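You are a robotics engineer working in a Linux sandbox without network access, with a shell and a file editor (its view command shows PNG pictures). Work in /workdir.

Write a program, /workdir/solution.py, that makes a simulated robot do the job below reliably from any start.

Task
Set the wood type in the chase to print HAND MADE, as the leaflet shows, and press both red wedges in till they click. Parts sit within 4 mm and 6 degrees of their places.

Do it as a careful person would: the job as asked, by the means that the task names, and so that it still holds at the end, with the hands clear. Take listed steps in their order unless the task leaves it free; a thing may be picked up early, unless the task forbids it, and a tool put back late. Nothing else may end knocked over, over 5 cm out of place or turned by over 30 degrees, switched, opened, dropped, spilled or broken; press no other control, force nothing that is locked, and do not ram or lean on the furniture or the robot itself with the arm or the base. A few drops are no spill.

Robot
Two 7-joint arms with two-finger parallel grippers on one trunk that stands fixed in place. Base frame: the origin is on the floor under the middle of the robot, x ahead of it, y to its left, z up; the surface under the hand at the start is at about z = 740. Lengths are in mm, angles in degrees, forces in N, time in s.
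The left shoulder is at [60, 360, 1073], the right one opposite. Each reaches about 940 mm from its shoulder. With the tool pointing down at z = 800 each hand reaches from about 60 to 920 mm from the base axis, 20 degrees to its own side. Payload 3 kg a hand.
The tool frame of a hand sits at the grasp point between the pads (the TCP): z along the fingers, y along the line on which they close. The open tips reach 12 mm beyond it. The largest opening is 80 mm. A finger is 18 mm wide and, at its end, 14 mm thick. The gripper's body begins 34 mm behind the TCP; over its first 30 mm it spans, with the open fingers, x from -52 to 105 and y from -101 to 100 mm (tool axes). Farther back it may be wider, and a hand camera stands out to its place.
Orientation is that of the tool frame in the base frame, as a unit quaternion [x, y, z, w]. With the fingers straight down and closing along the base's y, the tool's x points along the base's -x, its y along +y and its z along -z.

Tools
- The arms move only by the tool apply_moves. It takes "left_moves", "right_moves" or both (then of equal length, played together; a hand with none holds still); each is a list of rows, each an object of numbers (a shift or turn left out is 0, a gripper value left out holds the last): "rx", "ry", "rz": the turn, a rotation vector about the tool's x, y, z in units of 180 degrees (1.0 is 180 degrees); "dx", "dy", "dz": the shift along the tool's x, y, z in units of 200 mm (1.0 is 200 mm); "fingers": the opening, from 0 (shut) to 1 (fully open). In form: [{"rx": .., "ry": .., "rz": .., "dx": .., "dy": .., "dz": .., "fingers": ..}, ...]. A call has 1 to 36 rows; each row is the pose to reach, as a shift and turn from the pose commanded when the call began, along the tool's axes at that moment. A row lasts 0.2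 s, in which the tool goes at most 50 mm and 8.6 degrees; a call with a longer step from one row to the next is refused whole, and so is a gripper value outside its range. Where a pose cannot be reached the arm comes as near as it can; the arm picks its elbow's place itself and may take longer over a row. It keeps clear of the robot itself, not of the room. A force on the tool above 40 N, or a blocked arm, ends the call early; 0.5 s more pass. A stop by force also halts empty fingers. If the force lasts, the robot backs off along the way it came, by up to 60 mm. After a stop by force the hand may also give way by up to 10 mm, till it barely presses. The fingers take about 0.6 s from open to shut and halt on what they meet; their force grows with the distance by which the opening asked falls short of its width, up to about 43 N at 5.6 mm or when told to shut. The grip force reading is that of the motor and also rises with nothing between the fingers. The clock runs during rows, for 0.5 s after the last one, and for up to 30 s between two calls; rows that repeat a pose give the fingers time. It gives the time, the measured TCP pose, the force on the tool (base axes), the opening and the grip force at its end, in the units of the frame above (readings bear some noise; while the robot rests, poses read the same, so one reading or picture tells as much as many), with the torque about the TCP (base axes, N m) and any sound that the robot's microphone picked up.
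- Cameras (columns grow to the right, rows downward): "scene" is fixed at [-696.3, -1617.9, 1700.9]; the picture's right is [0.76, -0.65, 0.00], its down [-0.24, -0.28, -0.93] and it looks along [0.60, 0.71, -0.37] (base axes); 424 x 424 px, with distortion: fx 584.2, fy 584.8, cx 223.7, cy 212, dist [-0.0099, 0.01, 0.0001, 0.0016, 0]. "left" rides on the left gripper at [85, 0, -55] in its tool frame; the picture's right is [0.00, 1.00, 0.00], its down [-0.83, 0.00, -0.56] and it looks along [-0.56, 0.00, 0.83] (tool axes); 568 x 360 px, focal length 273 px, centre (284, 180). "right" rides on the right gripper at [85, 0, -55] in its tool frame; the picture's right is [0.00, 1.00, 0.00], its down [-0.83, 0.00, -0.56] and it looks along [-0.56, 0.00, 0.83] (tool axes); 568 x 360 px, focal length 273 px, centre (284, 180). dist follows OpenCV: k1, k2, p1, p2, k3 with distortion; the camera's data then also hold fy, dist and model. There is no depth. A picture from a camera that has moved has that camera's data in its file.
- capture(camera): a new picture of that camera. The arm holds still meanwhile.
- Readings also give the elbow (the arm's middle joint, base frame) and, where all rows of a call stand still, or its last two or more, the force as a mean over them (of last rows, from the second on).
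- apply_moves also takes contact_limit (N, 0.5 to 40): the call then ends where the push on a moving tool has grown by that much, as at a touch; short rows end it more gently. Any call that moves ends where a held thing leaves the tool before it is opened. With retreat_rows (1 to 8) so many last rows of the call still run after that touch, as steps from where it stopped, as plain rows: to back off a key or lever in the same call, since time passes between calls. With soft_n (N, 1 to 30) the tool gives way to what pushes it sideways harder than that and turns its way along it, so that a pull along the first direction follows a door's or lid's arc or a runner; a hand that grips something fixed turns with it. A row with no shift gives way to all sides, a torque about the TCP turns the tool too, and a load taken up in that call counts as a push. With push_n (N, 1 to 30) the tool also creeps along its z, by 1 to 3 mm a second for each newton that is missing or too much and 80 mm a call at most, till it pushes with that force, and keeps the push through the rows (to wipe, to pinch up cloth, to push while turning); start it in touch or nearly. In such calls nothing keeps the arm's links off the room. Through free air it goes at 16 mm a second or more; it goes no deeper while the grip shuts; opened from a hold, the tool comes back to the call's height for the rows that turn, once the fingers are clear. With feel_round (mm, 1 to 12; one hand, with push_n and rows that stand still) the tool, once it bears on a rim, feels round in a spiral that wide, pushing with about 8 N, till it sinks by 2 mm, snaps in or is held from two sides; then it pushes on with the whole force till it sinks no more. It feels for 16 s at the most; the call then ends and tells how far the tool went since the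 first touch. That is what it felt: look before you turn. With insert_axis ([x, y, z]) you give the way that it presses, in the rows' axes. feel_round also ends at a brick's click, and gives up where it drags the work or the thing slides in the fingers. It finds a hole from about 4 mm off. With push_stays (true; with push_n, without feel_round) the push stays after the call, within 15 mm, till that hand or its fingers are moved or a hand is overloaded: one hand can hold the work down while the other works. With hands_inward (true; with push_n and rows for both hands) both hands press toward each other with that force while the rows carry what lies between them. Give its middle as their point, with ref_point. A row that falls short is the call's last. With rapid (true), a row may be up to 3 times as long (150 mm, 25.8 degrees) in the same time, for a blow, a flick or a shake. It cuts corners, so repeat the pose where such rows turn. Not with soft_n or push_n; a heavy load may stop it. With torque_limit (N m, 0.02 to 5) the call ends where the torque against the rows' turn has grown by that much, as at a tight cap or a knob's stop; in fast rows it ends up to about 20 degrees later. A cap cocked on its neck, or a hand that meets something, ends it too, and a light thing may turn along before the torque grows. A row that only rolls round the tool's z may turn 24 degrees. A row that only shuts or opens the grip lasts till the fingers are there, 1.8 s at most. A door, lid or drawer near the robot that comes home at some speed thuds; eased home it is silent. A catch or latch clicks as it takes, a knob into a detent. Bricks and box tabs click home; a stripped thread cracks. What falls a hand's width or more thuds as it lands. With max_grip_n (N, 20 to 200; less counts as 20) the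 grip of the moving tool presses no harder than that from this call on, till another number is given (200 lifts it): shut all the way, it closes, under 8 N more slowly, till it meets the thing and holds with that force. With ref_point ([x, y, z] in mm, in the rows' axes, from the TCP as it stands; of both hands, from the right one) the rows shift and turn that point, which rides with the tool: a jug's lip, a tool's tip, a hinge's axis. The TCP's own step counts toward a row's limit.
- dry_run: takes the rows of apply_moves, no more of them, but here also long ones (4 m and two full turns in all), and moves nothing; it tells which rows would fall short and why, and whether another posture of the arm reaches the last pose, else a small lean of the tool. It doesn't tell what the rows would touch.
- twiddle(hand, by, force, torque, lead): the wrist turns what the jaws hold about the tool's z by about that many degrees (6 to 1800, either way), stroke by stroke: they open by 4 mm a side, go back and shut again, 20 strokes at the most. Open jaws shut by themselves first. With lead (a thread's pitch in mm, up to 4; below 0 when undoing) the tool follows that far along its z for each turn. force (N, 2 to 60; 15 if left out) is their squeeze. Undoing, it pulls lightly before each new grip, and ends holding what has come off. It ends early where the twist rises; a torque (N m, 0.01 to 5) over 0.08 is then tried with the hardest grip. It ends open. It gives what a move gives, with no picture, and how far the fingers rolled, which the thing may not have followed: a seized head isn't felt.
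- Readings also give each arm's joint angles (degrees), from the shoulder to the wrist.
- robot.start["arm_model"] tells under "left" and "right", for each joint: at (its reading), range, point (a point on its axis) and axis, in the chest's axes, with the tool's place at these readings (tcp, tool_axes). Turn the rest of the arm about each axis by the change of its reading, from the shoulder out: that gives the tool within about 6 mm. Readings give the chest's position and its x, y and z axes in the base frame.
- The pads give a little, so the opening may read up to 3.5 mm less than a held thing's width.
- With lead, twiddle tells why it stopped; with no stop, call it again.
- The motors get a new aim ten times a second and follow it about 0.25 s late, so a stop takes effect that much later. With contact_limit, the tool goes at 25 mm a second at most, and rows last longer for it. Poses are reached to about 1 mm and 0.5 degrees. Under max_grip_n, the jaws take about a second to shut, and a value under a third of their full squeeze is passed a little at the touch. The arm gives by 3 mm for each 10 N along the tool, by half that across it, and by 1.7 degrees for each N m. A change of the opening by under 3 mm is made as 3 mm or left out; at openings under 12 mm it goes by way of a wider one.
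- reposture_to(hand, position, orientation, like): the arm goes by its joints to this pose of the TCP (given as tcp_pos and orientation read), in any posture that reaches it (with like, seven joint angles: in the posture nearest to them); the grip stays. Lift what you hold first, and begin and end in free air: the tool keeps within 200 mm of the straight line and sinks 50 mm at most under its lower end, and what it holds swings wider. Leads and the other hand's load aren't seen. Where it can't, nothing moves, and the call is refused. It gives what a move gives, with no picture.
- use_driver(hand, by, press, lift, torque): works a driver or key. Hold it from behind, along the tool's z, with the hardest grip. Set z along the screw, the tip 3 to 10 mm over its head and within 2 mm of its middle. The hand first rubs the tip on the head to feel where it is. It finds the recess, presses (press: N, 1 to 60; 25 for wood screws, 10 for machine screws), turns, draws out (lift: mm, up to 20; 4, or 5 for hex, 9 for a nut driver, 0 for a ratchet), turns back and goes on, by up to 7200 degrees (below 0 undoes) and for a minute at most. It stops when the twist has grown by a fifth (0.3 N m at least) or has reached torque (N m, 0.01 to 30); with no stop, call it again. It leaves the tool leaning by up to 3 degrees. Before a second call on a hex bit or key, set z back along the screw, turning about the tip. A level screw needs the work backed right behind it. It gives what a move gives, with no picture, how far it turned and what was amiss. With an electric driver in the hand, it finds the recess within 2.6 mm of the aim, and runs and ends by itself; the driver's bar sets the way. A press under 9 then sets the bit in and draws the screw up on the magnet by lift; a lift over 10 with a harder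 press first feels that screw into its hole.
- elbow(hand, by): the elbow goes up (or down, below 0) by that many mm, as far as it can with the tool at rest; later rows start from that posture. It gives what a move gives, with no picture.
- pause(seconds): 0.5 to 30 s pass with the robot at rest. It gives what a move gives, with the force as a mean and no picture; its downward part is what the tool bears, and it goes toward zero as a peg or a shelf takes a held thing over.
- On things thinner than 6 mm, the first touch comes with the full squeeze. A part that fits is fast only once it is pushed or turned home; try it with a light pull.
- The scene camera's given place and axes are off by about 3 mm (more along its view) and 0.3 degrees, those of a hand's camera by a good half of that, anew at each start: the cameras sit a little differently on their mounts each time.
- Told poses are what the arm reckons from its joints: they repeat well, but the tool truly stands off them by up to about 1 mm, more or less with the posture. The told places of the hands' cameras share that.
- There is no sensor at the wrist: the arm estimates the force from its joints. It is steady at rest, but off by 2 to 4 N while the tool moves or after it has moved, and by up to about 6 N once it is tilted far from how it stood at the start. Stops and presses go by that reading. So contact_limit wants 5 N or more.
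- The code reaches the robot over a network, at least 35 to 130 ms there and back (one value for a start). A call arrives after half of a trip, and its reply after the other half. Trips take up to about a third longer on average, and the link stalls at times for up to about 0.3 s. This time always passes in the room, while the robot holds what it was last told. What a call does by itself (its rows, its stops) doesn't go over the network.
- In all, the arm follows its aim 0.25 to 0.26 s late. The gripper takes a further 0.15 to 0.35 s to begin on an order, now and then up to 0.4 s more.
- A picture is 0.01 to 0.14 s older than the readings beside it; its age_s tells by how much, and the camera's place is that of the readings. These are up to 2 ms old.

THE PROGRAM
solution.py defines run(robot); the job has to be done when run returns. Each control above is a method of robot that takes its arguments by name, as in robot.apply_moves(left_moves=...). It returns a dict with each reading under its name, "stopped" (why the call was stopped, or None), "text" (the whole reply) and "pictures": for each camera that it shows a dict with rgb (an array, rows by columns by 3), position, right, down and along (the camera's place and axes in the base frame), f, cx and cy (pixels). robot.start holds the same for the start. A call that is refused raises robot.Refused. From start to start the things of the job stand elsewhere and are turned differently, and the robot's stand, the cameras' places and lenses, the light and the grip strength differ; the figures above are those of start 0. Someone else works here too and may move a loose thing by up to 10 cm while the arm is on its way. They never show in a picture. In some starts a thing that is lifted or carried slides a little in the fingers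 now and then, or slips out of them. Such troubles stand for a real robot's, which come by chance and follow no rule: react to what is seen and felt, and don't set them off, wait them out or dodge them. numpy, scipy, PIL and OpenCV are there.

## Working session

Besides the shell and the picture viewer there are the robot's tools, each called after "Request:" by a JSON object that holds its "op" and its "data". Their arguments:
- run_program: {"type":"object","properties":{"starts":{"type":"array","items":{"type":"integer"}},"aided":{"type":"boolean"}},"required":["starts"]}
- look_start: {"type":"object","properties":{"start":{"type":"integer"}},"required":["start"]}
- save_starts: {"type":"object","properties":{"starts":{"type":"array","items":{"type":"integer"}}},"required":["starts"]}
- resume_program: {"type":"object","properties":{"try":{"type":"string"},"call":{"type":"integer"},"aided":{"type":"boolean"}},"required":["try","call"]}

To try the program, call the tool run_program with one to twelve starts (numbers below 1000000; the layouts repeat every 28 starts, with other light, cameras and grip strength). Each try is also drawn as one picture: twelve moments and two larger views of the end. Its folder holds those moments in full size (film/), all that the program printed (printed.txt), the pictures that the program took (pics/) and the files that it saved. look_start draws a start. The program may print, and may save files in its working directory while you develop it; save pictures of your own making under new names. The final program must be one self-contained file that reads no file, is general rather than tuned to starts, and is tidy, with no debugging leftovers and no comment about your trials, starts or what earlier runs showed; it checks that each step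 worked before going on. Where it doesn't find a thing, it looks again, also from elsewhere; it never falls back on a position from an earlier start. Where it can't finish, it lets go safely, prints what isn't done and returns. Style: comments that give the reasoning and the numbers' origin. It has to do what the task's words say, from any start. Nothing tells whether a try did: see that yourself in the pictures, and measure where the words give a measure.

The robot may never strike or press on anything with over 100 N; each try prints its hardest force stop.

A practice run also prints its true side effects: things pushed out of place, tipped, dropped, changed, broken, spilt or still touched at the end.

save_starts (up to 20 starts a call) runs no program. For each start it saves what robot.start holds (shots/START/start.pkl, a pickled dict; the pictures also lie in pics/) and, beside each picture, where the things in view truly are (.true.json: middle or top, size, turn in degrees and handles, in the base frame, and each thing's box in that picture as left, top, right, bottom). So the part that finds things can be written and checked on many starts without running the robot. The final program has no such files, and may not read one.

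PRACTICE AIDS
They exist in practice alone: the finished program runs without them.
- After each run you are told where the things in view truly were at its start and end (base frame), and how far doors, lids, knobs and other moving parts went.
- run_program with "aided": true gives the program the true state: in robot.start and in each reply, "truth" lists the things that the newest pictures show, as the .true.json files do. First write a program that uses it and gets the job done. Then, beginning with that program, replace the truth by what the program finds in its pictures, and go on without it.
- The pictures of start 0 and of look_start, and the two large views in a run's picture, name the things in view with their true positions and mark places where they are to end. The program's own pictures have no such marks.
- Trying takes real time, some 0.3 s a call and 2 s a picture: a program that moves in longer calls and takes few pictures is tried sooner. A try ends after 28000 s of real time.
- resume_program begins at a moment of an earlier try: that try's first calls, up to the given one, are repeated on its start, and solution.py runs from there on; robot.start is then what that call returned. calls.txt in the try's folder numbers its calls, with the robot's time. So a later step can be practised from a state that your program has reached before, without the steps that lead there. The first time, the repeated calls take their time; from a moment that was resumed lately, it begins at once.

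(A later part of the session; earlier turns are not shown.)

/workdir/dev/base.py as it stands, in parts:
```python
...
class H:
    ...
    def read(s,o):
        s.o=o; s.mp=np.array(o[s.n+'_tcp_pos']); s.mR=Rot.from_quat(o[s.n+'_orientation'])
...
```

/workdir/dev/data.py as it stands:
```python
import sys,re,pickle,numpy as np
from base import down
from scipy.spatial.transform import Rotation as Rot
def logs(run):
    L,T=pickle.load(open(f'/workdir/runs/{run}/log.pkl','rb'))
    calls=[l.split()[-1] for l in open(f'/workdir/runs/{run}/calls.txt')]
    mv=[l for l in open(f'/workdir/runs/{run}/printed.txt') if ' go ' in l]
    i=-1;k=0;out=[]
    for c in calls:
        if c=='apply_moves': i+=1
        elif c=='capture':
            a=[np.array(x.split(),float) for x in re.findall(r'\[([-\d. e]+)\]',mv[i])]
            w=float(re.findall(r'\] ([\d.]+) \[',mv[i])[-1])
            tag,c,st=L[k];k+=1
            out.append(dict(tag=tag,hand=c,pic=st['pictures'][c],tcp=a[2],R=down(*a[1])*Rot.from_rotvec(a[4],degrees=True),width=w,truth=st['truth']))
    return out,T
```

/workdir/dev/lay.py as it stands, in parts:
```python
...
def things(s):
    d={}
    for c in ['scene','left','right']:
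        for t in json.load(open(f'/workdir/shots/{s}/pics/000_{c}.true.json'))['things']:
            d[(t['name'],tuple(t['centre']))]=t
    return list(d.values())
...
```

View /workdir/dev/m.png

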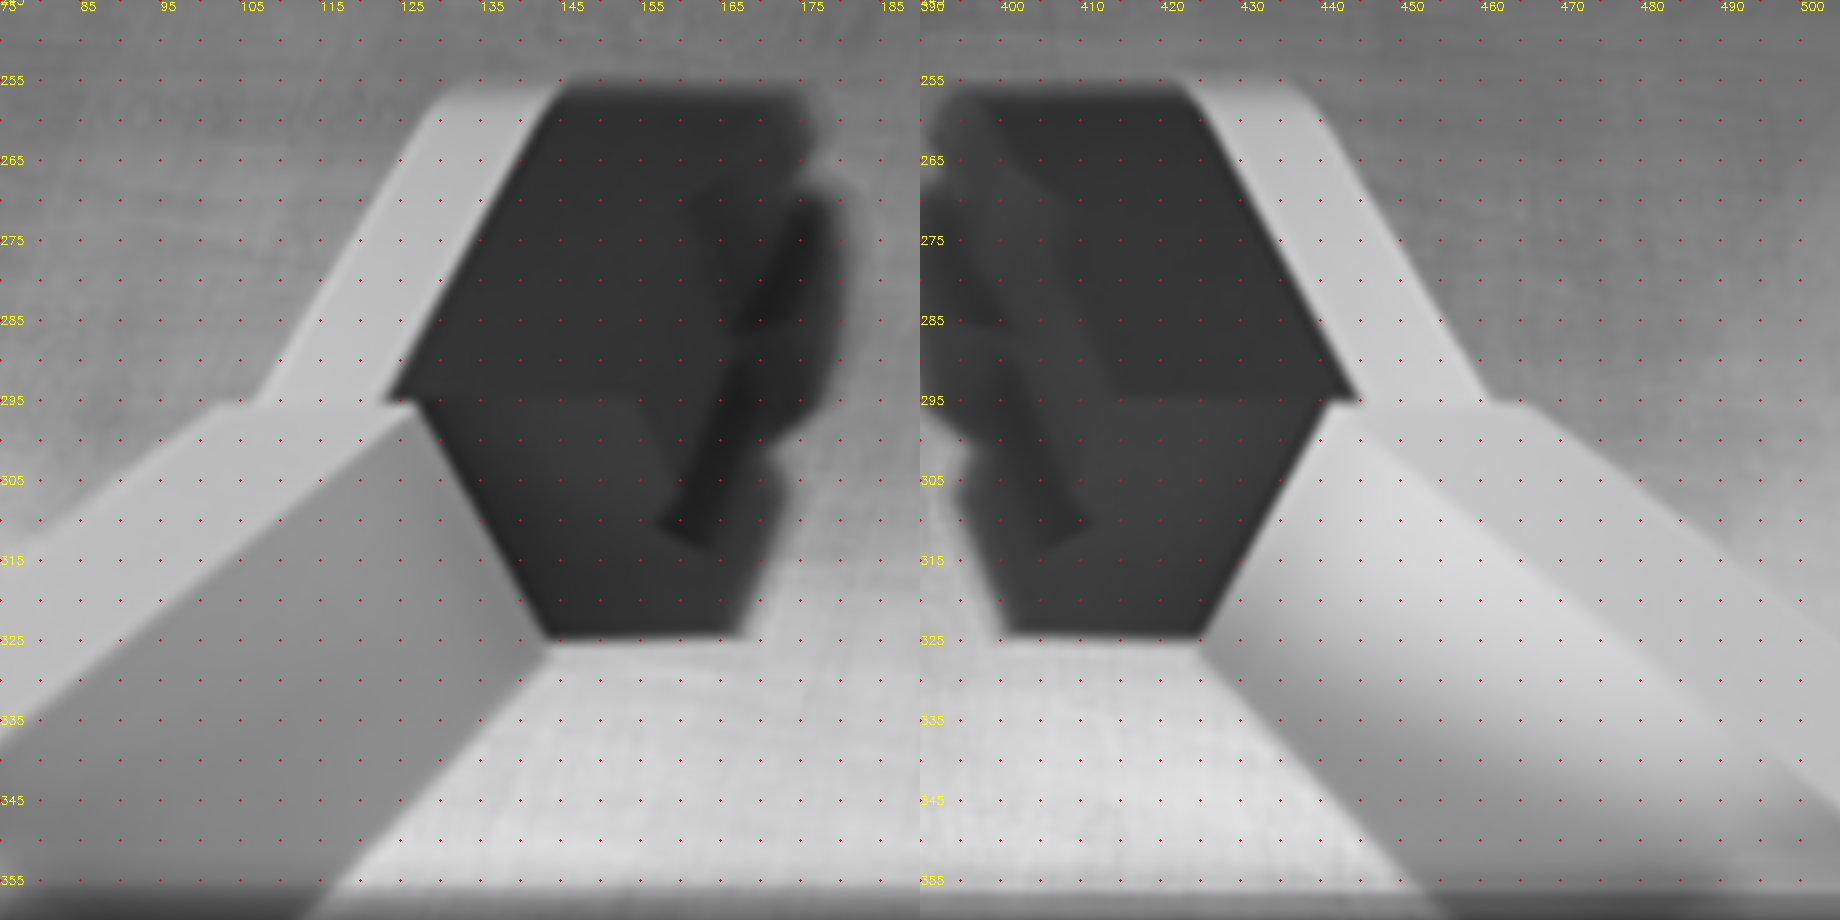

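```bash
cd /workdir; mkdir -p src; python3 -c "
import numpy as np
s,c=0.5622,0.827
def ray(u,v): return np.array([-s,0,c])+np.array([0,1,0])*(u-284)/273.1+np.array([-c,0,-s])*(v-180)/273.1
C=np.array([85,0,-55.])
for (u,v),ax,val in [((422.55,255.5),0,8.75),((444.85,295),0,8.75),((441,295.5),2,-5.6),((424.6,325),2,-5.6),((436.5,255.5),0,8.75),((461.3,295),0,8.75),((400.3,325),2,-5.6),((466,295.5),0,8.75),((505,326),0,9.5),((455,357),0,-9.5)]:
    d=ray(u,v); print((C+d*(val-C[ax])/d[ax]).round(2))
"
cat > src/a_geometry.py <<'E'
"""Set wood type in a chase to print HAND MADE, and lock it with two wedges.

The hand cameras find every part by its colour and shape.  The parts go in as the leaflet numbers them:
side stick, first line, spacing bar, second line, spacing bar, wedges.  Lengths are in mm, angles in degrees.
"""
import itertools

import cv2
import numpy as np
from scipy.spatial.transform import Rotation

# ---------------------------------------------------------------------------------------------------------------
# The things.  Each has its origin in the middle of its underside, z up.  The chase lies as in the leaflet's view
# from above: x to the right, y away from the wedge pockets.  Sizes are measured in the hand cameras' pictures,
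# heights by touch.
# ---------------------------------------------------------------------------------------------------------------
TABLE = 740.0
FLOOR, RIM = 5.0, 15.0                      # the chase's floor and rim, over the table
OUTER, INNER = (95.0, 81.0), (80.0, 66.0)   # half sizes of the chase's rim
POCKETS = (-49.0, 31.0)                     # middles of the wedge pockets along x
POCKET_HALF, LUG_WIDTH, LUG_END = 15.6, 5.0, -54.0   # a lug stands on either side of a pocket, as high as the rim
MARK_HALF, MARK_Y = 14.0, (-65.0, -49.0)    # the red patch on a pocket's floor
RELIEF = 2.0                                # a letter stands this far out of its block
SIZES = {'block': (28.0, 40.0, 21.0), 'bar': (140.0, 16.0, 19.0), 'stick': (131.0, 18.0, 19.0),
         'wedge': (30.0, 18.0, 21.0)}

# The faces of the type, mirrored as they are on the blocks: strokes 4.7 mm wide in a field of 22 x 34 mm.
# T and L are spares; they are listed so that they are not taken for another letter.
STROKE = 4.7
STROKES = {
    'H': [[(-8.7, -20), (-8.7, 20)], [(8.7, -20), (8.7, 20)], [(-8, 0), (8, 0)]],
    'A': [[(-9.7, -20), (-0.2, 20)], [(9.7, -20), (0.2, 20)], [(-6, -6), (6, -6)]],
    'N': [[(-8.7, -20), (-8.7, 20)], [(8.7, -20), (8.7, 20)], [(-8.7, -17), (8.7, 17)]],
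    'D': [[(8.7, 14.7), (0, 14.7), (-5, 13), (-8, 9), (-8.7, 4), (-8.7, -4), (-8, -9), (-5, -13), (0, -14.7),
           (8.7, -14.7)], [(8.7, -20), (8.7, 20)]],
    'M': [[(-9.2, -20), (-9.2, 20)], [(9.2, -20), (9.2, 20)], [(-8.7, 17), (0, -7.5), (8.7, 17)]],
    'E': [[(8.2, -20), (8.2, 20)], [(-8.2, 14.7), (8, 14.7)], [(-5.5, 0), (8, 0)], [(-8.2, -14.7), (8, -14.7)]],
    'T': [[(0, -20), (0, 15)], [(-9, 14.7), (9, 14.7)]],
    'L': [[(7, -20), (7, 20)], [(-7, -14.7), (7, -14.7)]],
}
LEAF_HALF = [(0, 17), (4.5, 12), (8.3, 6), (9.5, 1), (8.3, -4), (5, -8), (1.4, -10), (1.4, -17)]
GLYPHS = list(STROKES) + ['leaf']
SAME_BOTH_WAYS = ('H', 'N', 'bar', 'stick', 'wedge')   # a half turn leaves these as they are


def pose(x=0.0, y=0.0, z=0.0, yaw=0.0, pitch=0.0, roll=0.0):
    """A 4 x 4 pose: rolled about x, pitched about y, turned about z, then shifted."""
    T = np.eye(4)
    if yaw or pitch or roll:
        T[:3, :3] = Rotation.from_euler('ZYX', [yaw, pitch, roll], degrees=True).as_matrix()
    T[:3, 3] = x, y, z
    return T


def inverse(T):
    result = np.eye(4)
    result[:3, :3] = T[:3, :3].T
    result[:3, 3] = -T[:3, :3].T @ T[:3, 3]
    return result


def apply(T, points):
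    return np.asarray(points, float) @ T[:3, :3].T + T[:3, 3]


def nudged(T, step):
    """T, shifted by step[:3] and turned by the rotation vector step[3:], both in its own axes."""
    D = pose(*step[:3])
    D[:3, :3] = Rotation.from_rotvec(step[3:], degrees=True).as_matrix()
    return T @ D


def difference(A, B):
    """The step for which nudged(A, step) is B."""
    D = inverse(A) @ B
    return np.r_[D[:3, 3], Rotation.from_matrix(D[:3, :3]).as_rotvec(degrees=True)]


def heading(T):
    """The turn of a pose about the vertical, read from its y axis, which a pitch leaves level."""
    return float(np.degrees(np.arctan2(-T[0, 1], T[1, 1])))


def wrap(angle, period=360.0):
    return (angle + period / 2) % period - period / 2


def distance(A, B):
    """How far two poses lie apart on the table."""
    return float(np.linalg.norm(A[:2, 3] - B[:2, 3]))


class Box:
    """A cuboid from low to high in the frame T."""

    def __init__(self, T, low, high):
        self.T, self.low, self.high = T, np.array(low, float), np.array(high, float)

    def corners(self):
        return apply(self.T, list(itertools.product(*zip(self.low, self.high))))

    def gap(self, points):
        """The distance of each point from the box, below 0 inside it."""
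        local = apply(inverse(self.T), points)
        out = np.maximum(self.low - local, local - self.high)
        return np.linalg.norm(np.maximum(out, 0), axis=-1) + np.minimum(out.max(-1), 0)

    def hides(self, eye, points):
        """For each point, whether the box stands between it and the eye."""
        back = inverse(self.T)
        start = apply(back, eye)
        rays = apply(back, points) - start + 1e-9
        a, b = (self.low - start) / rays, (self.high - start) / rays
        enter, leave = np.minimum(a, b).max(1), np.maximum(a, b).min(1)
        return (enter < leave) & (enter < 1 - 0.5 / np.linalg.norm(rays, axis=1)) & (leave > 0)


class Part:
    """A loose part: 'bar', 'stick', 'wedge', or a block named by its glyph."""

    def __init__(self, name, T, score=0.0):
        self.name, self.T, self.score = name, T, score
        self.kind = 'block' if name in GLYPHS else name
        self.size = np.array(SIZES[self.kind])

    def box(self, T=None, relief=True):
        x, y, z = self.size
        top = z + (RELIEF if relief and self.kind == 'block' else 0)
        return Box(self.T if T is None else T, (-x / 2, -y / 2, 0), (x / 2, y / 2, top))


def chase_boxes(T):
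    """The chase as cuboids: floor, four rims, four lugs."""
    (X, Y), (x, y) = OUTER, INNER
    boxes = [Box(T, (-X, -Y, 0), (X, Y, FLOOR)),
             Box(T, (-X, y, 0), (X, Y, RIM)), Box(T, (-X, -Y, 0), (X, -y, RIM)),
             Box(T, (x, -Y, 0), (X, Y, RIM)), Box(T, (-X, -Y, 0), (-x, Y, RIM))]
    for middle in POCKETS:
        for left in (middle - POCKET_HALF - LUG_WIDTH, middle + POCKET_HALF):
            boxes.append(Box(T, (left, -y, 0), (left + LUG_WIDTH, LUG_END, RIM)))
    return boxes


E
cat > src/b_vision.py <<'E'
# ---------------------------------------------------------------------------------------------------------------
# Pictures
# ---------------------------------------------------------------------------------------------------------------
# Hues are (log R/G, log B/G) less the table's own, which takes out brightness and the camera's colour cast.
HUES = {'table': (0.0, 0.0), 'grey': (0.20, 0.14), 'block': (0.34, -0.14), 'bar': (0.49, -0.19),
        'wedge': (1.0, 0.02), 'stick': (-0.21, 0.44), 'leaf': (-0.27, -0.17)}
LABEL = {name: number for number, name in enumerate(HUES)}
UNSEEN = 255

# The hand camera as drawn: at (85, 0, -55) in the tool frame, leaning 34.2 degrees toward the fingers.
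MOUNT = pose(85, 0, -55, pitch=-34.21) @ pose(yaw=90)
PAD_HALF, TIP, FINGER_THICK = 9.0, 12.0, 14.0


def finger_outline(opening, side):
    """Corners, in the tool frame, of the two convex pieces of a finger: its tip and its shank."""
    tip = itertools.product((-PAD_HALF, PAD_HALF), (0, FINGER_THICK), (-6, TIP))
    shank = [(x, y, z) for x in (-10.5, 10.5) for y, z in ((7, -6), (15, -6), (8, -40), (27, -30), (27, -42))]
    return [np.array([(x, side * (opening / 2 + y), z) for x, y, z in piece]) for piece in (tip, shank)]


def log_hue(rgb):
    level = np.log(cv2.GaussianBlur(rgb, (0, 0), 0.8) + 6)   # the 6 keeps the grain of dark pixels down
    return np.dstack([level[..., 0] - level[..., 1], level[..., 2] - level[..., 1]])


def table_hue(pictures):
    """The table fills most of a picture from above, and is the only large green thing."""
    hues = np.vstack([log_hue(p['rgb'].astype(np.float32))[:240:3, ::3].reshape(-1, 2) for p in pictures])
    return np.median(hues[hues.sum(1) < np.percentile(hues.sum(1), 25) + 0.12], axis=0)


class View:
    """One picture of a hand camera, with the tool's pose and a colour label for each pixel."""

    def __init__(self, picture, tool, mount, opening, cast):
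        self.rgb = picture['rgb'].astype(np.float32)
        self.f, self.centre = picture['f'], np.array([picture['cx'], picture['cy']]) - 0.5
        self.tool, self.camera = tool, tool @ mount
        self.eye, self.to_camera = self.camera[:3, 3], inverse(self.camera)
        self.hue = log_hue(self.rgb) - cast.astype(np.float32)
        self.label = np.argmin([((self.hue - np.float32(hue)) ** 2).sum(2) for hue in HUES.values()], axis=0)
        self.label = self.label.astype(np.uint8)
        fingers = np.zeros(self.label.shape, np.uint8)
        for side in (-1, 1):
            for piece in finger_outline(opening, side):
                fingers |= self.silhouette(apply(tool, piece))
        self.label[cv2.dilate(fingers, np.ones((5, 5), np.uint8)) > 0] = UNSEEN
        # Edges are sought in brightness and in two colour differences; the latter count double, since shade
        # does not change them.
        r, g, b = np.moveaxis(self.rgb * np.exp(-np.float32([cast[0], 0, cast[1]])), 2, 0)
        self.channels = np.dstack([(r + g + b) / 3, 2 * (r - g), 2 * (b - g)])

    def project(self, points):
        local = apply(self.to_camera, points)
        return self.centre + self.f * local[..., :2] / np.maximum(local[..., 2:], 1.0)

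    def on_plane(self, pixels, z):
        """Where the rays through these pixels meet the level plane at z."""
        pixels = np.asarray(pixels, float)
        rays = np.concatenate([(pixels - self.centre) / self.f, np.ones_like(pixels[..., :1])], -1)
        rays = rays @ self.camera[:3, :3].T
        return self.eye + rays * (z - self.eye[2]) / np.minimum(rays[..., 2:], -0.05)

    def sample(self, image, pixels):
        pixels = pixels.astype(np.float32)
        if image.dtype == np.uint8:
            return cv2.remap(image, pixels[..., 0], pixels[..., 1], cv2.INTER_NEAREST, borderValue=UNSEEN)
        return cv2.remap(image, pixels[..., 0], pixels[..., 1], cv2.INTER_LINEAR, borderMode=cv2.BORDER_REPLICATE)

    def labels_at(self, points):
        return self.sample(self.label, self.project(points)[None])[0]

    def plan(self, T, half, cell=1.0):
        """The pixels of a square grid in the x-y plane of T; rows run along y, columns along x."""
        xs, ys = (np.arange(-h, h + cell / 2, cell) for h in np.broadcast_to(half, 2))
        x, y = np.meshgrid(xs, ys)
        return self.project(apply(T, np.dstack([x, y, np.zeros_like(x)])))

    def silhouette(self, corners):
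        mask = np.zeros(self.label.shape, np.uint8)
        pixels = np.clip(self.project(corners), -4000, 4000)
        cv2.fillConvexPoly(mask, cv2.convexHull(np.round(pixels * 16).astype(np.int32)), 1, shift=4)
        return mask


class Edges:
    """Points along a thing's edges, each with its direction, a direction into the thing and the hue there."""

    def __init__(self, lines, spacing):
        rows = []
        for start, end, inward, hue, brighter in lines:
            start, end = np.array(start, float), np.array(end, float)
            length = np.linalg.norm(end - start)
            for along in np.linspace(1.5, length - 1.5, max(2, int(length / spacing))):
                rows.append((start + (end - start) * along / length, (end - start) / length, inward, hue, brighter))
        self.points, self.along, self.inward, self.hue, self.brighter = (np.array(c, float) for c in zip(*rows))


def box_edges(part, T, eye):
    """The edges of a part that show from the eye: its outline, and the creases round its top face."""
    x, y, z = part.size
    low, high = np.array([-x / 2, -y / 2, 0]), np.array([x / 2, y / 2, z])
    eye = apply(inverse(T), eye)
    axes, lines = np.eye(3), []
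    for a, b, c in ((0, 1, 2), (1, 2, 0), (2, 0, 1)):
        for side_b, side_c in itertools.product((-1, 1), repeat=2):
            start = low.copy()
            start[b], start[c] = (high if side_b > 0 else low)[b], (high if side_c > 0 else low)[c]
            faces_b, faces_c = side_b * (eye[b] - start[b]) > 0, side_c * (eye[c] - start[c]) > 0
            if faces_b != faces_c:
                inward = -side_c * axes[c] if faces_b else -side_b * axes[b]
                lines.append((start, start + axes[a] * part.size[a], inward, HUES[part.kind], False))
            elif faces_b and a != 2:
                inward = -side_b * axes[b] if c == 2 else -side_c * axes[c]
                lines.append((start, start + axes[a] * part.size[a], inward, HUES[part.kind], True))
    return Edges(lines, 1.5)


def chase_edges():
    """Both borders of the rim's top, which is brighter than the walls below it, and the red patches."""
    lines = []
    for (x, y), way, short in ((OUTER, -1, 5), (INNER, 1, 0)):   # the outer corners are rounded
        for s in (-1, 1):
            lines.append(((short - x, s * y, RIM), (x - short, s * y, RIM), (0, way * s, 0), HUES['grey'], True))
            lines.append(((s * x, short - y, RIM), (s * x, y - short, RIM), (way * s, 0, 0), HUES['grey'], True))
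    near, far = MARK_Y
    for middle in POCKETS:
        left, right = middle - MARK_HALF, middle + MARK_HALF
        lines.append(((left, far, FLOOR), (right, far, FLOOR), (0, -1, 0), HUES['wedge'], False))
        lines.append(((left, near, FLOOR), (left, far, FLOOR), (1, 0, 0), HUES['wedge'], False))
        lines.append(((right, near, FLOOR), (right, far, FLOOR), (-1, 0, 0), HUES['wedge'], False))
    return Edges(lines, 2.0)


CHASE_EDGES = chase_edges()


def seek_edges(view, pixels, normals, edges, keep, reach):
    """For each model point, the offset along its normal to the picture's best edge, and that edge's contrast."""
    offsets = np.arange(-reach - 2.5, reach + 2.6, 0.5)
    grid = pixels[:, None] + normals[:, None] * offsets[None, :, None]
    sideways = normals[:, None, ::-1] * (1, -1)
    profile = sum(view.sample(view.channels, grid + s * sideways) for s in (-1, 0, 1))
    profile /= profile[..., :1].mean(1, keepdims=True) + 15
    step = (profile[:, 3:-1] - profile[:, 1:-3] + 0.5 * (profile[:, 4:] - profile[:, :-4])) / 1.5
    light = np.where(edges.brighter[keep, None] > 0, np.maximum(step[..., 0], 0), step[..., 0])
    contrast = np.sqrt(light ** 2 + step[..., 1] ** 2 + step[..., 2] ** 2)
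    offsets = offsets[2:-2]
    wrong_hue = np.linalg.norm(view.sample(view.hue, grid[:, 2:-2] + 2 * normals[:, None])
                               - edges.hue[keep, None], axis=2)
    wrong_hue /= 0.12 + 0.3 * np.linalg.norm(np.nan_to_num(edges.hue[keep, None]), axis=2)
    merit = np.sqrt(contrast) / (1 + np.nan_to_num(wrong_hue) ** 4) / (1 + (offsets / reach) ** 2)
    peak = (contrast[:, 1:-1] >= contrast[:, :-2]) & (contrast[:, 1:-1] > contrast[:, 2:])
    rows, best = np.arange(len(pixels)), np.argmax(merit[:, 1:-1] * peak, axis=1) + 1
    before, top, after = (contrast[rows, best + k] for k in (-1, 0, 1))
    fine = 0.25 * (before - after) / np.minimum(before - 2 * top + after, -1e-6)
    good = peak[rows, best - 1] & ~(wrong_hue[rows, best] > 1.3)
    return offsets[best] + np.clip(fine, -0.25, 0.25), top * good


def fit_edges(view, edges, T, leeway, hiding=(), reaches=(6, 4, 2.5, 2), masked=True):
    """Move the pose T till the model's edges lie on the picture's.

    leeway says how far each of the six freedoms (in T's own axes) may be off; 0 holds it.  Returns the pose, the
    share of the unhidden points that found their edge, and the uncertainty that is left in each freedom.
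    """
    leeway, total = np.array(leeway, float), np.zeros(6)
    spread, support = leeway, 0.0
    for reach in reaches:
        now = nudged(T, total)
        points = apply(now, edges.points)
        pixels = view.project(points)
        along = view.project(points + edges.along @ now[:3, :3].T) - pixels
        normals = along[:, ::-1] * (1, -1) / (np.linalg.norm(along, axis=1, keepdims=True) + 1e-9)
        inward = view.project(points + edges.inward @ now[:3, :3].T) - pixels
        normals *= np.where((normals * inward).sum(1, keepdims=True) < 0, -1, 1)
        keep = (pixels > 3).all(1) & (pixels < np.array(view.label.shape[::-1]) - 4).all(1)
        if masked:
            keep &= view.labels_at(points) != UNSEEN
        for box in hiding:
            keep &= ~box.hides(view.eye, points)
        if keep.sum() < 8:
            return T, 0.0, leeway
        pixels, normals = pixels[keep], normals[keep]
        offset, contrast = seek_edges(view, pixels, normals, edges, keep, reach)
        slopes = np.array([((view.project(apply(nudged(now, 0.01 * unit), edges.points[keep])) - pixels)
                            * normals).sum(1) / 0.01 for unit in np.eye(6)]).T * leeway
        trust = np.clip((contrast - 0.04) / 0.2, 0, 1)
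        drift, step = total / np.maximum(leeway, 1e-9), np.zeros(6)
        for scale in np.geomspace(reach / 2, max(0.5, reach / 6), 6):
            # Neighbours on one edge share their error, so each point counts as if it were 2 px uncertain.
            weight = trust / (1 + ((offset - slopes @ step) / scale) ** 2) ** 2 / 2.0 ** 2
            normal = slopes.T @ (slopes * weight[:, None]) + np.eye(6)
            step = np.linalg.solve(normal, slopes.T @ (weight * offset) - drift)
        total += step * leeway
        support = float(np.mean((np.abs(offset - slopes @ step) < 1.0) & (contrast > 0.06)))
        spread = np.sqrt(np.diag(np.linalg.inv(normal))) * leeway
    return nudged(T, total), support, spread


def true_mount(picture, opening, cast):
    """Where the camera really sits, from the seams between the black pads and the white fingers.

    The seams lie where the work is done, so a small turn of the camera, which this cannot see, does no harm.
    """
    lines, no_hue = [], (np.nan, np.nan)
    for s in (-1, 1):
        for start, end in SEAMS:
            start, end = ((x, s * (opening / 2 + y), z) for x, y, z in (start, end))
            lines.append((start, end, (0, s, 0), no_hue, True))
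    edges = Edges(lines, 0.5)
    view = View(picture, np.eye(4), MOUNT, opening, cast)
    light = np.log(cv2.GaussianBlur(view.channels[..., 0], (0, 0), 1.5) + 10)
    shifts = np.array(list(itertools.product(np.arange(-5, 5.1), np.arange(-5, 5.1), np.arange(-8, 8.1))))
    shifts = shifts @ MOUNT[:3, :3].T
    white, black = (view.sample(light, view.project(edges.points + shifts[:, None] + way * edges.inward))
                    for way in (1, -1))
    rough = shifts[np.argmax(np.minimum(white - black, 0.7).sum(1))]
    T, support, _ = fit_edges(view, edges, pose(*rough), (3, 3, 3, 0, 0, 0), reaches=(4, 2, 2), masked=False)
    return -T[:3, 3], support


SEAMS = (((8.75, 7.9, 11.9), (8.75, 7.9, -5.4)), ((8.7, 6.8, -5.6), (-8.6, 6.8, -5.6)))


E
```

```text
[ 8.75 48.92  9.75]
[ 8.75 49.33 -5.57]
[ 8.54 48.2  -5.6 ]
[-8.59 48.12 -5.6 ]
[ 8.75 53.84  9.75]
[ 8.75 54.37 -5.57]
[-8.59 39.8  -5.6 ]
[ 8.75 55.72 -5.73]
[  9.5   60.83 -15.42]
[ -9.5   53.88 -15.19]
```

```bash
cd /workdir; sed -i 's/^SEAMS = .*/SEAMS = (((8.75, 8.92, 9.75), (8.75, 9.33, -5.57)), ((8.54, 8.2, -5.6), (-8.59, 8.12, -5.6)))/' src/b_vision.py
cat > dev/lib.py <<'E'
import glob
for _f in sorted(glob.glob('/workdir/src/*.py')): exec(compile(open(_f).read(),_f,'exec'))
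np.set_printoptions(suppress=True,precision=2,linewidth=200)
def toolof(d):
    T=np.eye(4); p=d['pic']
    T[:3,:3]=np.array([p['right'],p['down'],p['along']]).T@MOUNT[:3,:3].T
    u,_,v=np.linalg.svd(T[:3,:3]); T[:3,:3]=u@v
    T[:3,3]=d['tcp']; return T
E
cat > dev/ba.py <<'E'
from lib import *
from data import logs
import sys
print(MOUNT)
for run in ['005_start0','005_start3','005_start5']:
    D,T=logs(run); ch=[t for t in T if t['name']=='iron chase'][0]
    for hand in ('left','right'):
        S=[d for d in D if d['hand']==hand]; sv=[d for d in S if d['tag']=='survey']
        cast=table_hue([d['pic'] for d in sv])
        ms=[true_mount(d['pic'],d['width'],cast) for d in S]
        sh=np.array([m[0] for m in ms]); m=np.median(sh[:4],0)
        print(run,hand,cast,'mount',m,'std80',sh[:8].std(0),'at52',sh[8:].mean(0)-m,'sup',min(x[1] for x in ms))
        M=pose(*m)@MOUNT
        for d in S:
            if d['tag']!='chase': continue
            v=View(d['pic'],toolof(d),M,d['width'],cast)
            C0=pose(*ch['centre'][:2],TABLE,ch['yaw'])
            C,sup,spr=fit_edges(v,CHASE_EDGES,C0,(3,3,3,1,1,2),chase_boxes(C0)[1:0])
            print('   yaw %4.0f'%heading(v.tool@pose(pitch=180)),'h %3.0f'%(v.eye[2]-755),difference(pose(*C0[:3,3]),C@pose(yaw=-ch['yaw'])),'%.2f'%sup,spr)
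E
cd dev; python3 ba.py
```

```text
[[  0.    -0.83  -0.56  85.  ]
 [  1.     0.     0.     0.  ]
 [  0.    -0.56   0.83 -55.  ]
 [  0.     0.     0.     1.  ]]
005_start0 left [-0.19 -0.14] mount [-1.18  0.27  2.19] std80 [0.04 0.02 0.02] at52 [-0.21 -0.06 -0.11] sup 1.0
   yaw  -36 h 224 [ 0.28 -1.02 -1.65 -0.36  0.01  0.28] 0.92 [0.16 0.12 0.27 0.31 0.3  0.11]
   yaw   44 h 148 [ 0.47  0.19 -1.23  0.08 -0.23  0.21] 0.93 [0.14 0.11 0.2  0.21 0.17 0.11]
   yaw -106 h 108 [-0.7  -0.48 -0.71 -0.41  0.15  0.29] 0.89 [0.1  0.14 0.11 0.23 0.09 0.11]
   yaw  154 h 148 [-1.03  0.13 -0.86  0.15  0.28  0.25] 0.80 [0.15 0.12 0.18 0.16 0.22 0.12]
005_start0 right [-0.2  -0.13] mount [-2.25 -1.6  -0.33] std80 [0.02 0.   0.01] at52 [-0.09  0.06 -0.12] sup 1.0
   yaw   33 h 226 [-0.46  0.18 -1.45  0.31  0.07  0.44] 0.95 [0.15 0.12 0.26 0.3  0.31 0.11]
   yaw  -47 h 151 [ 0.44 -0.78 -0.99 -0.19 -0.04  0.47] 0.89 [0.12 0.11 0.21 0.2  0.19 0.1 ]
   yaw  103 h 111 [-0.54  0.03 -0.99 -0.02  0.29  0.41] 0.96 [0.21 0.14 0.15 0.25 0.11 0.1 ]
   yaw -157 h 151 [-0.55 -1.2  -0.76 -0.05  0.2   0.38] 0.78 [0.18 0.14 0.21 0.19 0.25 0.15]
005_start3 left [-0.29 -0.14] mount [-1.86  0.16  2.63] std80 [0.03 0.01 0.01] at52 [-0.36 -0.02  0.  ] sup 1.0
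   yaw  -46 h 222 [ 1.2   0.17 -1.67  0.03  0.17  0.26] 0.84 [0.15 0.13 0.28 0.32 0.3  0.11]
   yaw   34 h 148 [ 1.63 -0.2  -0.8  -0.01  0.14  0.32] 0.90 [0.11 0.12 0.19 0.2  0.17 0.12]
   yaw -116 h 108 [ 1.24  0.14 -0.77  0.19 -0.09  0.32] 0.92 [0.12 0.13 0.11 0.21 0.09 0.09]
   yaw  144 h 147 [ 1.08 -0.88 -0.05 -0.2  -0.65  0.23] 0.75 [0.15 0.12 0.19 0.16 0.22 0.13]
005_start3 right [-0.17 -0.2 ] mount [ 2.94 -1.5  -5.28] std80 [0.03 0.01 0.02] at52 [-0.26  0.    0.02] sup 1.0
   yaw   33 h 232 [ 0.99  0.52 -1.39  0.3  -0.27  0.31] 0.98 [0.16 0.14 0.31 0.37 0.32 0.12]
   yaw  -47 h 156 [ 0.27  0.11 -0.24  0.15 -0.32  0.41] 0.88 [0.14 0.13 0.24 0.19 0.22 0.13]
   yaw  103 h 116 [ 0.1  -0.16 -0.55 -0.   -0.04  0.25] 0.83 [0.1  0.11 0.21 0.26 0.13 0.09]
   yaw -157 h 155 [ 0.11 -0.11 -0.41 -0.05 -0.18  0.36] 0.86 [0.13 0.13 0.24 0.21 0.21 0.11]
005_start5 left [-0.19 -0.21] mount [1.   0.94 0.54] std80 [0.06 0.02 0.01] at52 [-0.24 -0.07 -0.11] sup 1.0
   yaw  -26 h 226 [ 1.39 -0.41 -1.68 -0.14 -0.22  0.05] 0.81 [0.14 0.13 0.29 0.34 0.29 0.11]
   yaw   54 h 149 [ 0.4   0.06  0.24 -0.04 -0.28 -0.02] 0.76 [0.12 0.12 0.21 0.17 0.18 0.13]
   yaw  -96 h 110 [ 0.59 -0.53 -0.79  0.05  0.17  0.03] 0.84 [0.18 0.09 0.09 0.09 0.19 0.08]
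   yaw  164 h 149 [ 0.04  0.57  0.05  0.16 -0.28 -0.09] 0.85 [0.12 0.12 0.24 0.31 0.16 0.12]
005_start5 right [-0.17 -0.21] mount [-1.26  2.07  1.29] std80 [0.03 0.01 0.01] at52 [-0.12 -0.03 -0.08] sup 1.0
   yaw   55 h 224 [ 1.19  0.86 -2.67 -0.01 -0.31 -0.64] 0.78 [0.16 0.13 0.27 0.31 0.3  0.11]
   yaw  -25 h 148 [ 0.44 -0.27 -1.26  0.21 -0.45 -0.42] 0.88 [0.13 0.11 0.2  0.23 0.17 0.13]
   yaw  125 h 108 [-0.31 -0.36 -1.37  0.33 -0.07 -0.59] 0.86 [0.11 0.1  0.15 0.13 0.15 0.11]
   yaw -135 h 148 [-0.48 -0.53 -1.87  0.25  0.09 -0.58] 0.87 [0.11 0.1  0.2  0.21 0.18 0.11]
```

```bash
cd /workdir && ls -la . src dev runs && cat src/a_geometry.py
```

```text
.:
total 36
drwxr-xr-x  8 agent agent 4096 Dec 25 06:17 .
drwxr-xr-x 22 root  root  4096 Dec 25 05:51 ..
drwxr-xr-x  2 agent agent 4096 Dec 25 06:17 dev
drwxr-xr-x  2 agent agent 4096 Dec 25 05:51 pics
drwxr-xr-x  7 agent agent 4096 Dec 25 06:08 runs
drwxr-xr-x 30 agent agent 4096 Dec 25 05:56 shots
-rw-r--r--  1 agent agent 3490 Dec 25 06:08 solution.py
drwxr-xr-x  2 agent agent 4096 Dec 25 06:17 src
drwxr-xr-x  3 agent agent 4096 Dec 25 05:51 start0

dev:
total 2548
drwxr-xr-x 2 agent agent    4096 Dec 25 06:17 .
drwxr-xr-x 8 agent agent    4096 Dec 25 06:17 ..
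-rw-r--r-- 1 agent agent    1029 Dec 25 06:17 ba.py
-rw-r--r-- 1 agent agent    2186 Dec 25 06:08 base.py
-rw-r--r-- 1 agent agent    2285 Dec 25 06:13 col.py
-rw-r--r-- 1 agent agent     784 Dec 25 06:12 data.py
-rw-r--r-- 1 agent agent    1724 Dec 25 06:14 fing.py
-rw-r--r-- 1 agent agent     826 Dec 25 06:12 g.py
-rw-r--r-- 1 agent agent     798 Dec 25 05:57 lay.py
-rw-r--r-- 1 agent agent     360 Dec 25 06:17 lib.py
-rw-r--r-- 1 agent agent  350382 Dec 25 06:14 m.png
-rw-r--r-- 1 agent agent 2201274 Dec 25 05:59 m2.png
-rw-r--r-- 1 agent agent     590 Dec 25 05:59 mont.py
-rw-r--r-- 1 agent agent     755 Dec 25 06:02 reach.py
-rw-r--r-- 1 agent agent    1319 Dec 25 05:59 vis.py

runs:
total 28
drwxr-xr-x 7 agent agent 4096 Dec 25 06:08 .
drwxr-xr-x 8 agent agent 4096 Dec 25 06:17 ..
drwxr-xr-x 4 agent agent 4096 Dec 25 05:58 003_start0
drwxr-xr-x 4 agent agent 4096 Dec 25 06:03 004_start0
drwxr-xr-x 4 agent agent 4096 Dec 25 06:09 005_start0
drwxr-xr-x 4 agent agent 4096 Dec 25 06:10 005_start3
drwxr-xr-x 4 agent agent 4096 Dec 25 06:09 005_start5

src:
total 32
drwxr-xr-x 2 agent agent  4096 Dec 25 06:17 .
drwxr-xr-x 8 agent agent  4096 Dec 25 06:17 ..
-rw-r--r-- 1 agent agent  6204 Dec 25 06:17 a_geometry.py
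-rw-r--r-- 1 agent agent 12581 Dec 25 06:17 b_vision.py
"""Set wood type in a chase to print HAND MADE, and lock it with two wedges.

The hand cameras find every part by its colour and shape.  The parts go in as the leaflet numbers them:
side stick, first line, spacing bar, second line, spacing bar, wedges.  Lengths are in mm, angles in degrees.
"""
import itertools

import cv2
import numpy as np
from scipy.spatial.transform import Rotation

# ---------------------------------------------------------------------------------------------------------------
# The things.  Each has its origin in the middle of its underside, z up.  The chase lies as in the leaflet's view
# from above: x to the right, y away from the wedge pockets.  Sizes are measured in the hand cameras' pictures,
# heights by touch.
# ---------------------------------------------------------------------------------------------------------------
TABLE = 740.0
FLOOR, RIM = 5.0, 15.0                      # the chase's floor and rim, over the table
OUTER, INNER = (95.0, 81.0), (80.0, 66.0)   # half sizes of the chase's rim
POCKETS = (-49.0, 31.0)                     # middles of the wedge pockets along x
POCKET_HALF, LUG_WIDTH, LUG_END = 15.6, 5.0, -54.0   # a lug stands on either side of a pocket, as high as the rim
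MARK_HALF, MARK_Y = 14.0, (-65.0, -49.0)    # the red patch on a pocket's floor
RELIEF = 2.0                                # a letter stands this far out of its block
SIZES = {'block': (28.0, 40.0, 21.0), 'bar': (140.0, 16.0, 19.0), 'stick': (131.0, 18.0, 19.0),
         'wedge': (30.0, 18.0, 21.0)}

# The faces of the type, mirrored as they are on the blocks: strokes 4.7 mm wide in a field of 22 x 34 mm.
# T and L are spares; they are listed so that they are not taken for another letter.
STROKE = 4.7
STROKES = {
    'H': [[(-8.7, -20), (-8.7, 20)], [(8.7, -20), (8.7, 20)], [(-8, 0), (8, 0)]],
    'A': [[(-9.7, -20), (-0.2, 20)], [(9.7, -20), (0.2, 20)], [(-6, -6), (6, -6)]],
    'N': [[(-8.7, -20), (-8.7, 20)], [(8.7, -20), (8.7, 20)], [(-8.7, -17), (8.7, 17)]],
    'D': [[(8.7, 14.7), (0, 14.7), (-5, 13), (-8, 9), (-8.7, 4), (-8.7, -4), (-8, -9), (-5, -13), (0, -14.7),
           (8.7, -14.7)], [(8.7, -20), (8.7, 20)]],
    'M': [[(-9.2, -20), (-9.2, 20)], [(9.2, -20), (9.2, 20)], [(-8.7, 17), (0, -7.5), (8.7, 17)]],
    'E': [[(8.2, -20), (8.2, 20)], [(-8.2, 14.7), (8, 14.7)], [(-5.5, 0), (8, 0)], [(-8.2, -14.7), (8, -14.7)]],
    'T': [[(0, -20), (0, 15)], [(-9, 14.7), (9, 14.7)]],
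    'L': [[(7, -20), (7, 20)], [(-7, -14.7), (7, -14.7)]],
}
LEAF_HALF = [(0, 17), (4.5, 12), (8.3, 6), (9.5, 1), (8.3, -4), (5, -8), (1.4, -10), (1.4, -17)]
GLYPHS = list(STROKES) + ['leaf']
SAME_BOTH_WAYS = ('H', 'N', 'bar', 'stick', 'wedge')   # a half turn leaves these as they are


def pose(x=0.0, y=0.0, z=0.0, yaw=0.0, pitch=0.0, roll=0.0):
    """A 4 x 4 pose: rolled about x, pitched about y, turned about z, then shifted."""
    T = np.eye(4)
    if yaw or pitch or roll:
        T[:3, :3] = Rotation.from_euler('ZYX', [yaw, pitch, roll], degrees=True).as_matrix()
    T[:3, 3] = x, y, z
    return T


def inverse(T):
    result = np.eye(4)
    result[:3, :3] = T[:3, :3].T
    result[:3, 3] = -T[:3, :3].T @ T[:3, 3]
    return result


def apply(T, points):
    return np.asarray(points, float) @ T[:3, :3].T + T[:3, 3]


def nudged(T, step):
    """T, shifted by step[:3] and turned by the rotation vector step[3:], both in its own axes."""
    D = pose(*step[:3])
    D[:3, :3] = Rotation.from_rotvec(step[3:], degrees=True).as_matrix()
    return T @ D


def difference(A, B):
    """The step for which nudged(A, step) is B."""
    D = inverse(A) @ B
    return np.r_[D[:3, 3], Rotation.from_matrix(D[:3, :3]).as_rotvec(degrees=True)]


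def heading(T):
    """The turn of a pose about the vertical, read from its y axis, which a pitch leaves level."""
    return float(np.degrees(np.arctan2(-T[0, 1], T[1, 1])))


def wrap(angle, period=360.0):
    return (angle + period / 2) % period - period / 2


def distance(A, B):
    """How far two poses lie apart on the table."""
    return float(np.linalg.norm(A[:2, 3] - B[:2, 3]))


class Box:
    """A cuboid from low to high in the frame T."""

    def __init__(self, T, low, high):
        self.T, self.low, self.high = T, np.array(low, float), np.array(high, float)

    def corners(self):
        return apply(self.T, list(itertools.product(*zip(self.low, self.high))))

    def gap(self, points):
        """The distance of each point from the box, below 0 inside it."""
        local = apply(inverse(self.T), points)
        out = np.maximum(self.low - local, local - self.high)
        return np.linalg.norm(np.maximum(out, 0), axis=-1) + np.minimum(out.max(-1), 0)

    def hides(self, eye, points):
        """For each point, whether the box stands between it and the eye."""
        back = inverse(self.T)
        start = apply(back, eye)
        rays = apply(back, points) - start + 1e-9
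        a, b = (self.low - start) / rays, (self.high - start) / rays
        enter, leave = np.minimum(a, b).max(1), np.maximum(a, b).min(1)
        return (enter < leave) & (enter < 1 - 0.5 / np.linalg.norm(rays, axis=1)) & (leave > 0)


class Part:
    """A loose part: 'bar', 'stick', 'wedge', or a block named by its glyph."""

    def __init__(self, name, T, score=0.0):
        self.name, self.T, self.score = name, T, score
        self.kind = 'block' if name in GLYPHS else name
        self.size = np.array(SIZES[self.kind])

    def box(self, T=None, relief=True):
        x, y, z = self.size
        top = z + (RELIEF if relief and self.kind == 'block' else 0)
        return Box(self.T if T is None else T, (-x / 2, -y / 2, 0), (x / 2, y / 2, top))


def chase_boxes(T):
    """The chase as cuboids: floor, four rims, four lugs."""
    (X, Y), (x, y) = OUTER, INNER
    boxes = [Box(T, (-X, -Y, 0), (X, Y, FLOOR)),
             Box(T, (-X, y, 0), (X, Y, RIM)), Box(T, (-X, -Y, 0), (X, -y, RIM)),
             Box(T, (x, -Y, 0), (X, Y, RIM)), Box(T, (-X, -Y, 0), (-x, Y, RIM))]
    for middle in POCKETS:
        for left in (middle - POCKET_HALF - LUG_WIDTH, middle + POCKET_HALF):
            boxes.append(Box(T, (left, -y, 0), (left + LUG_WIDTH, LUG_END, RIM)))
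    return boxes
```

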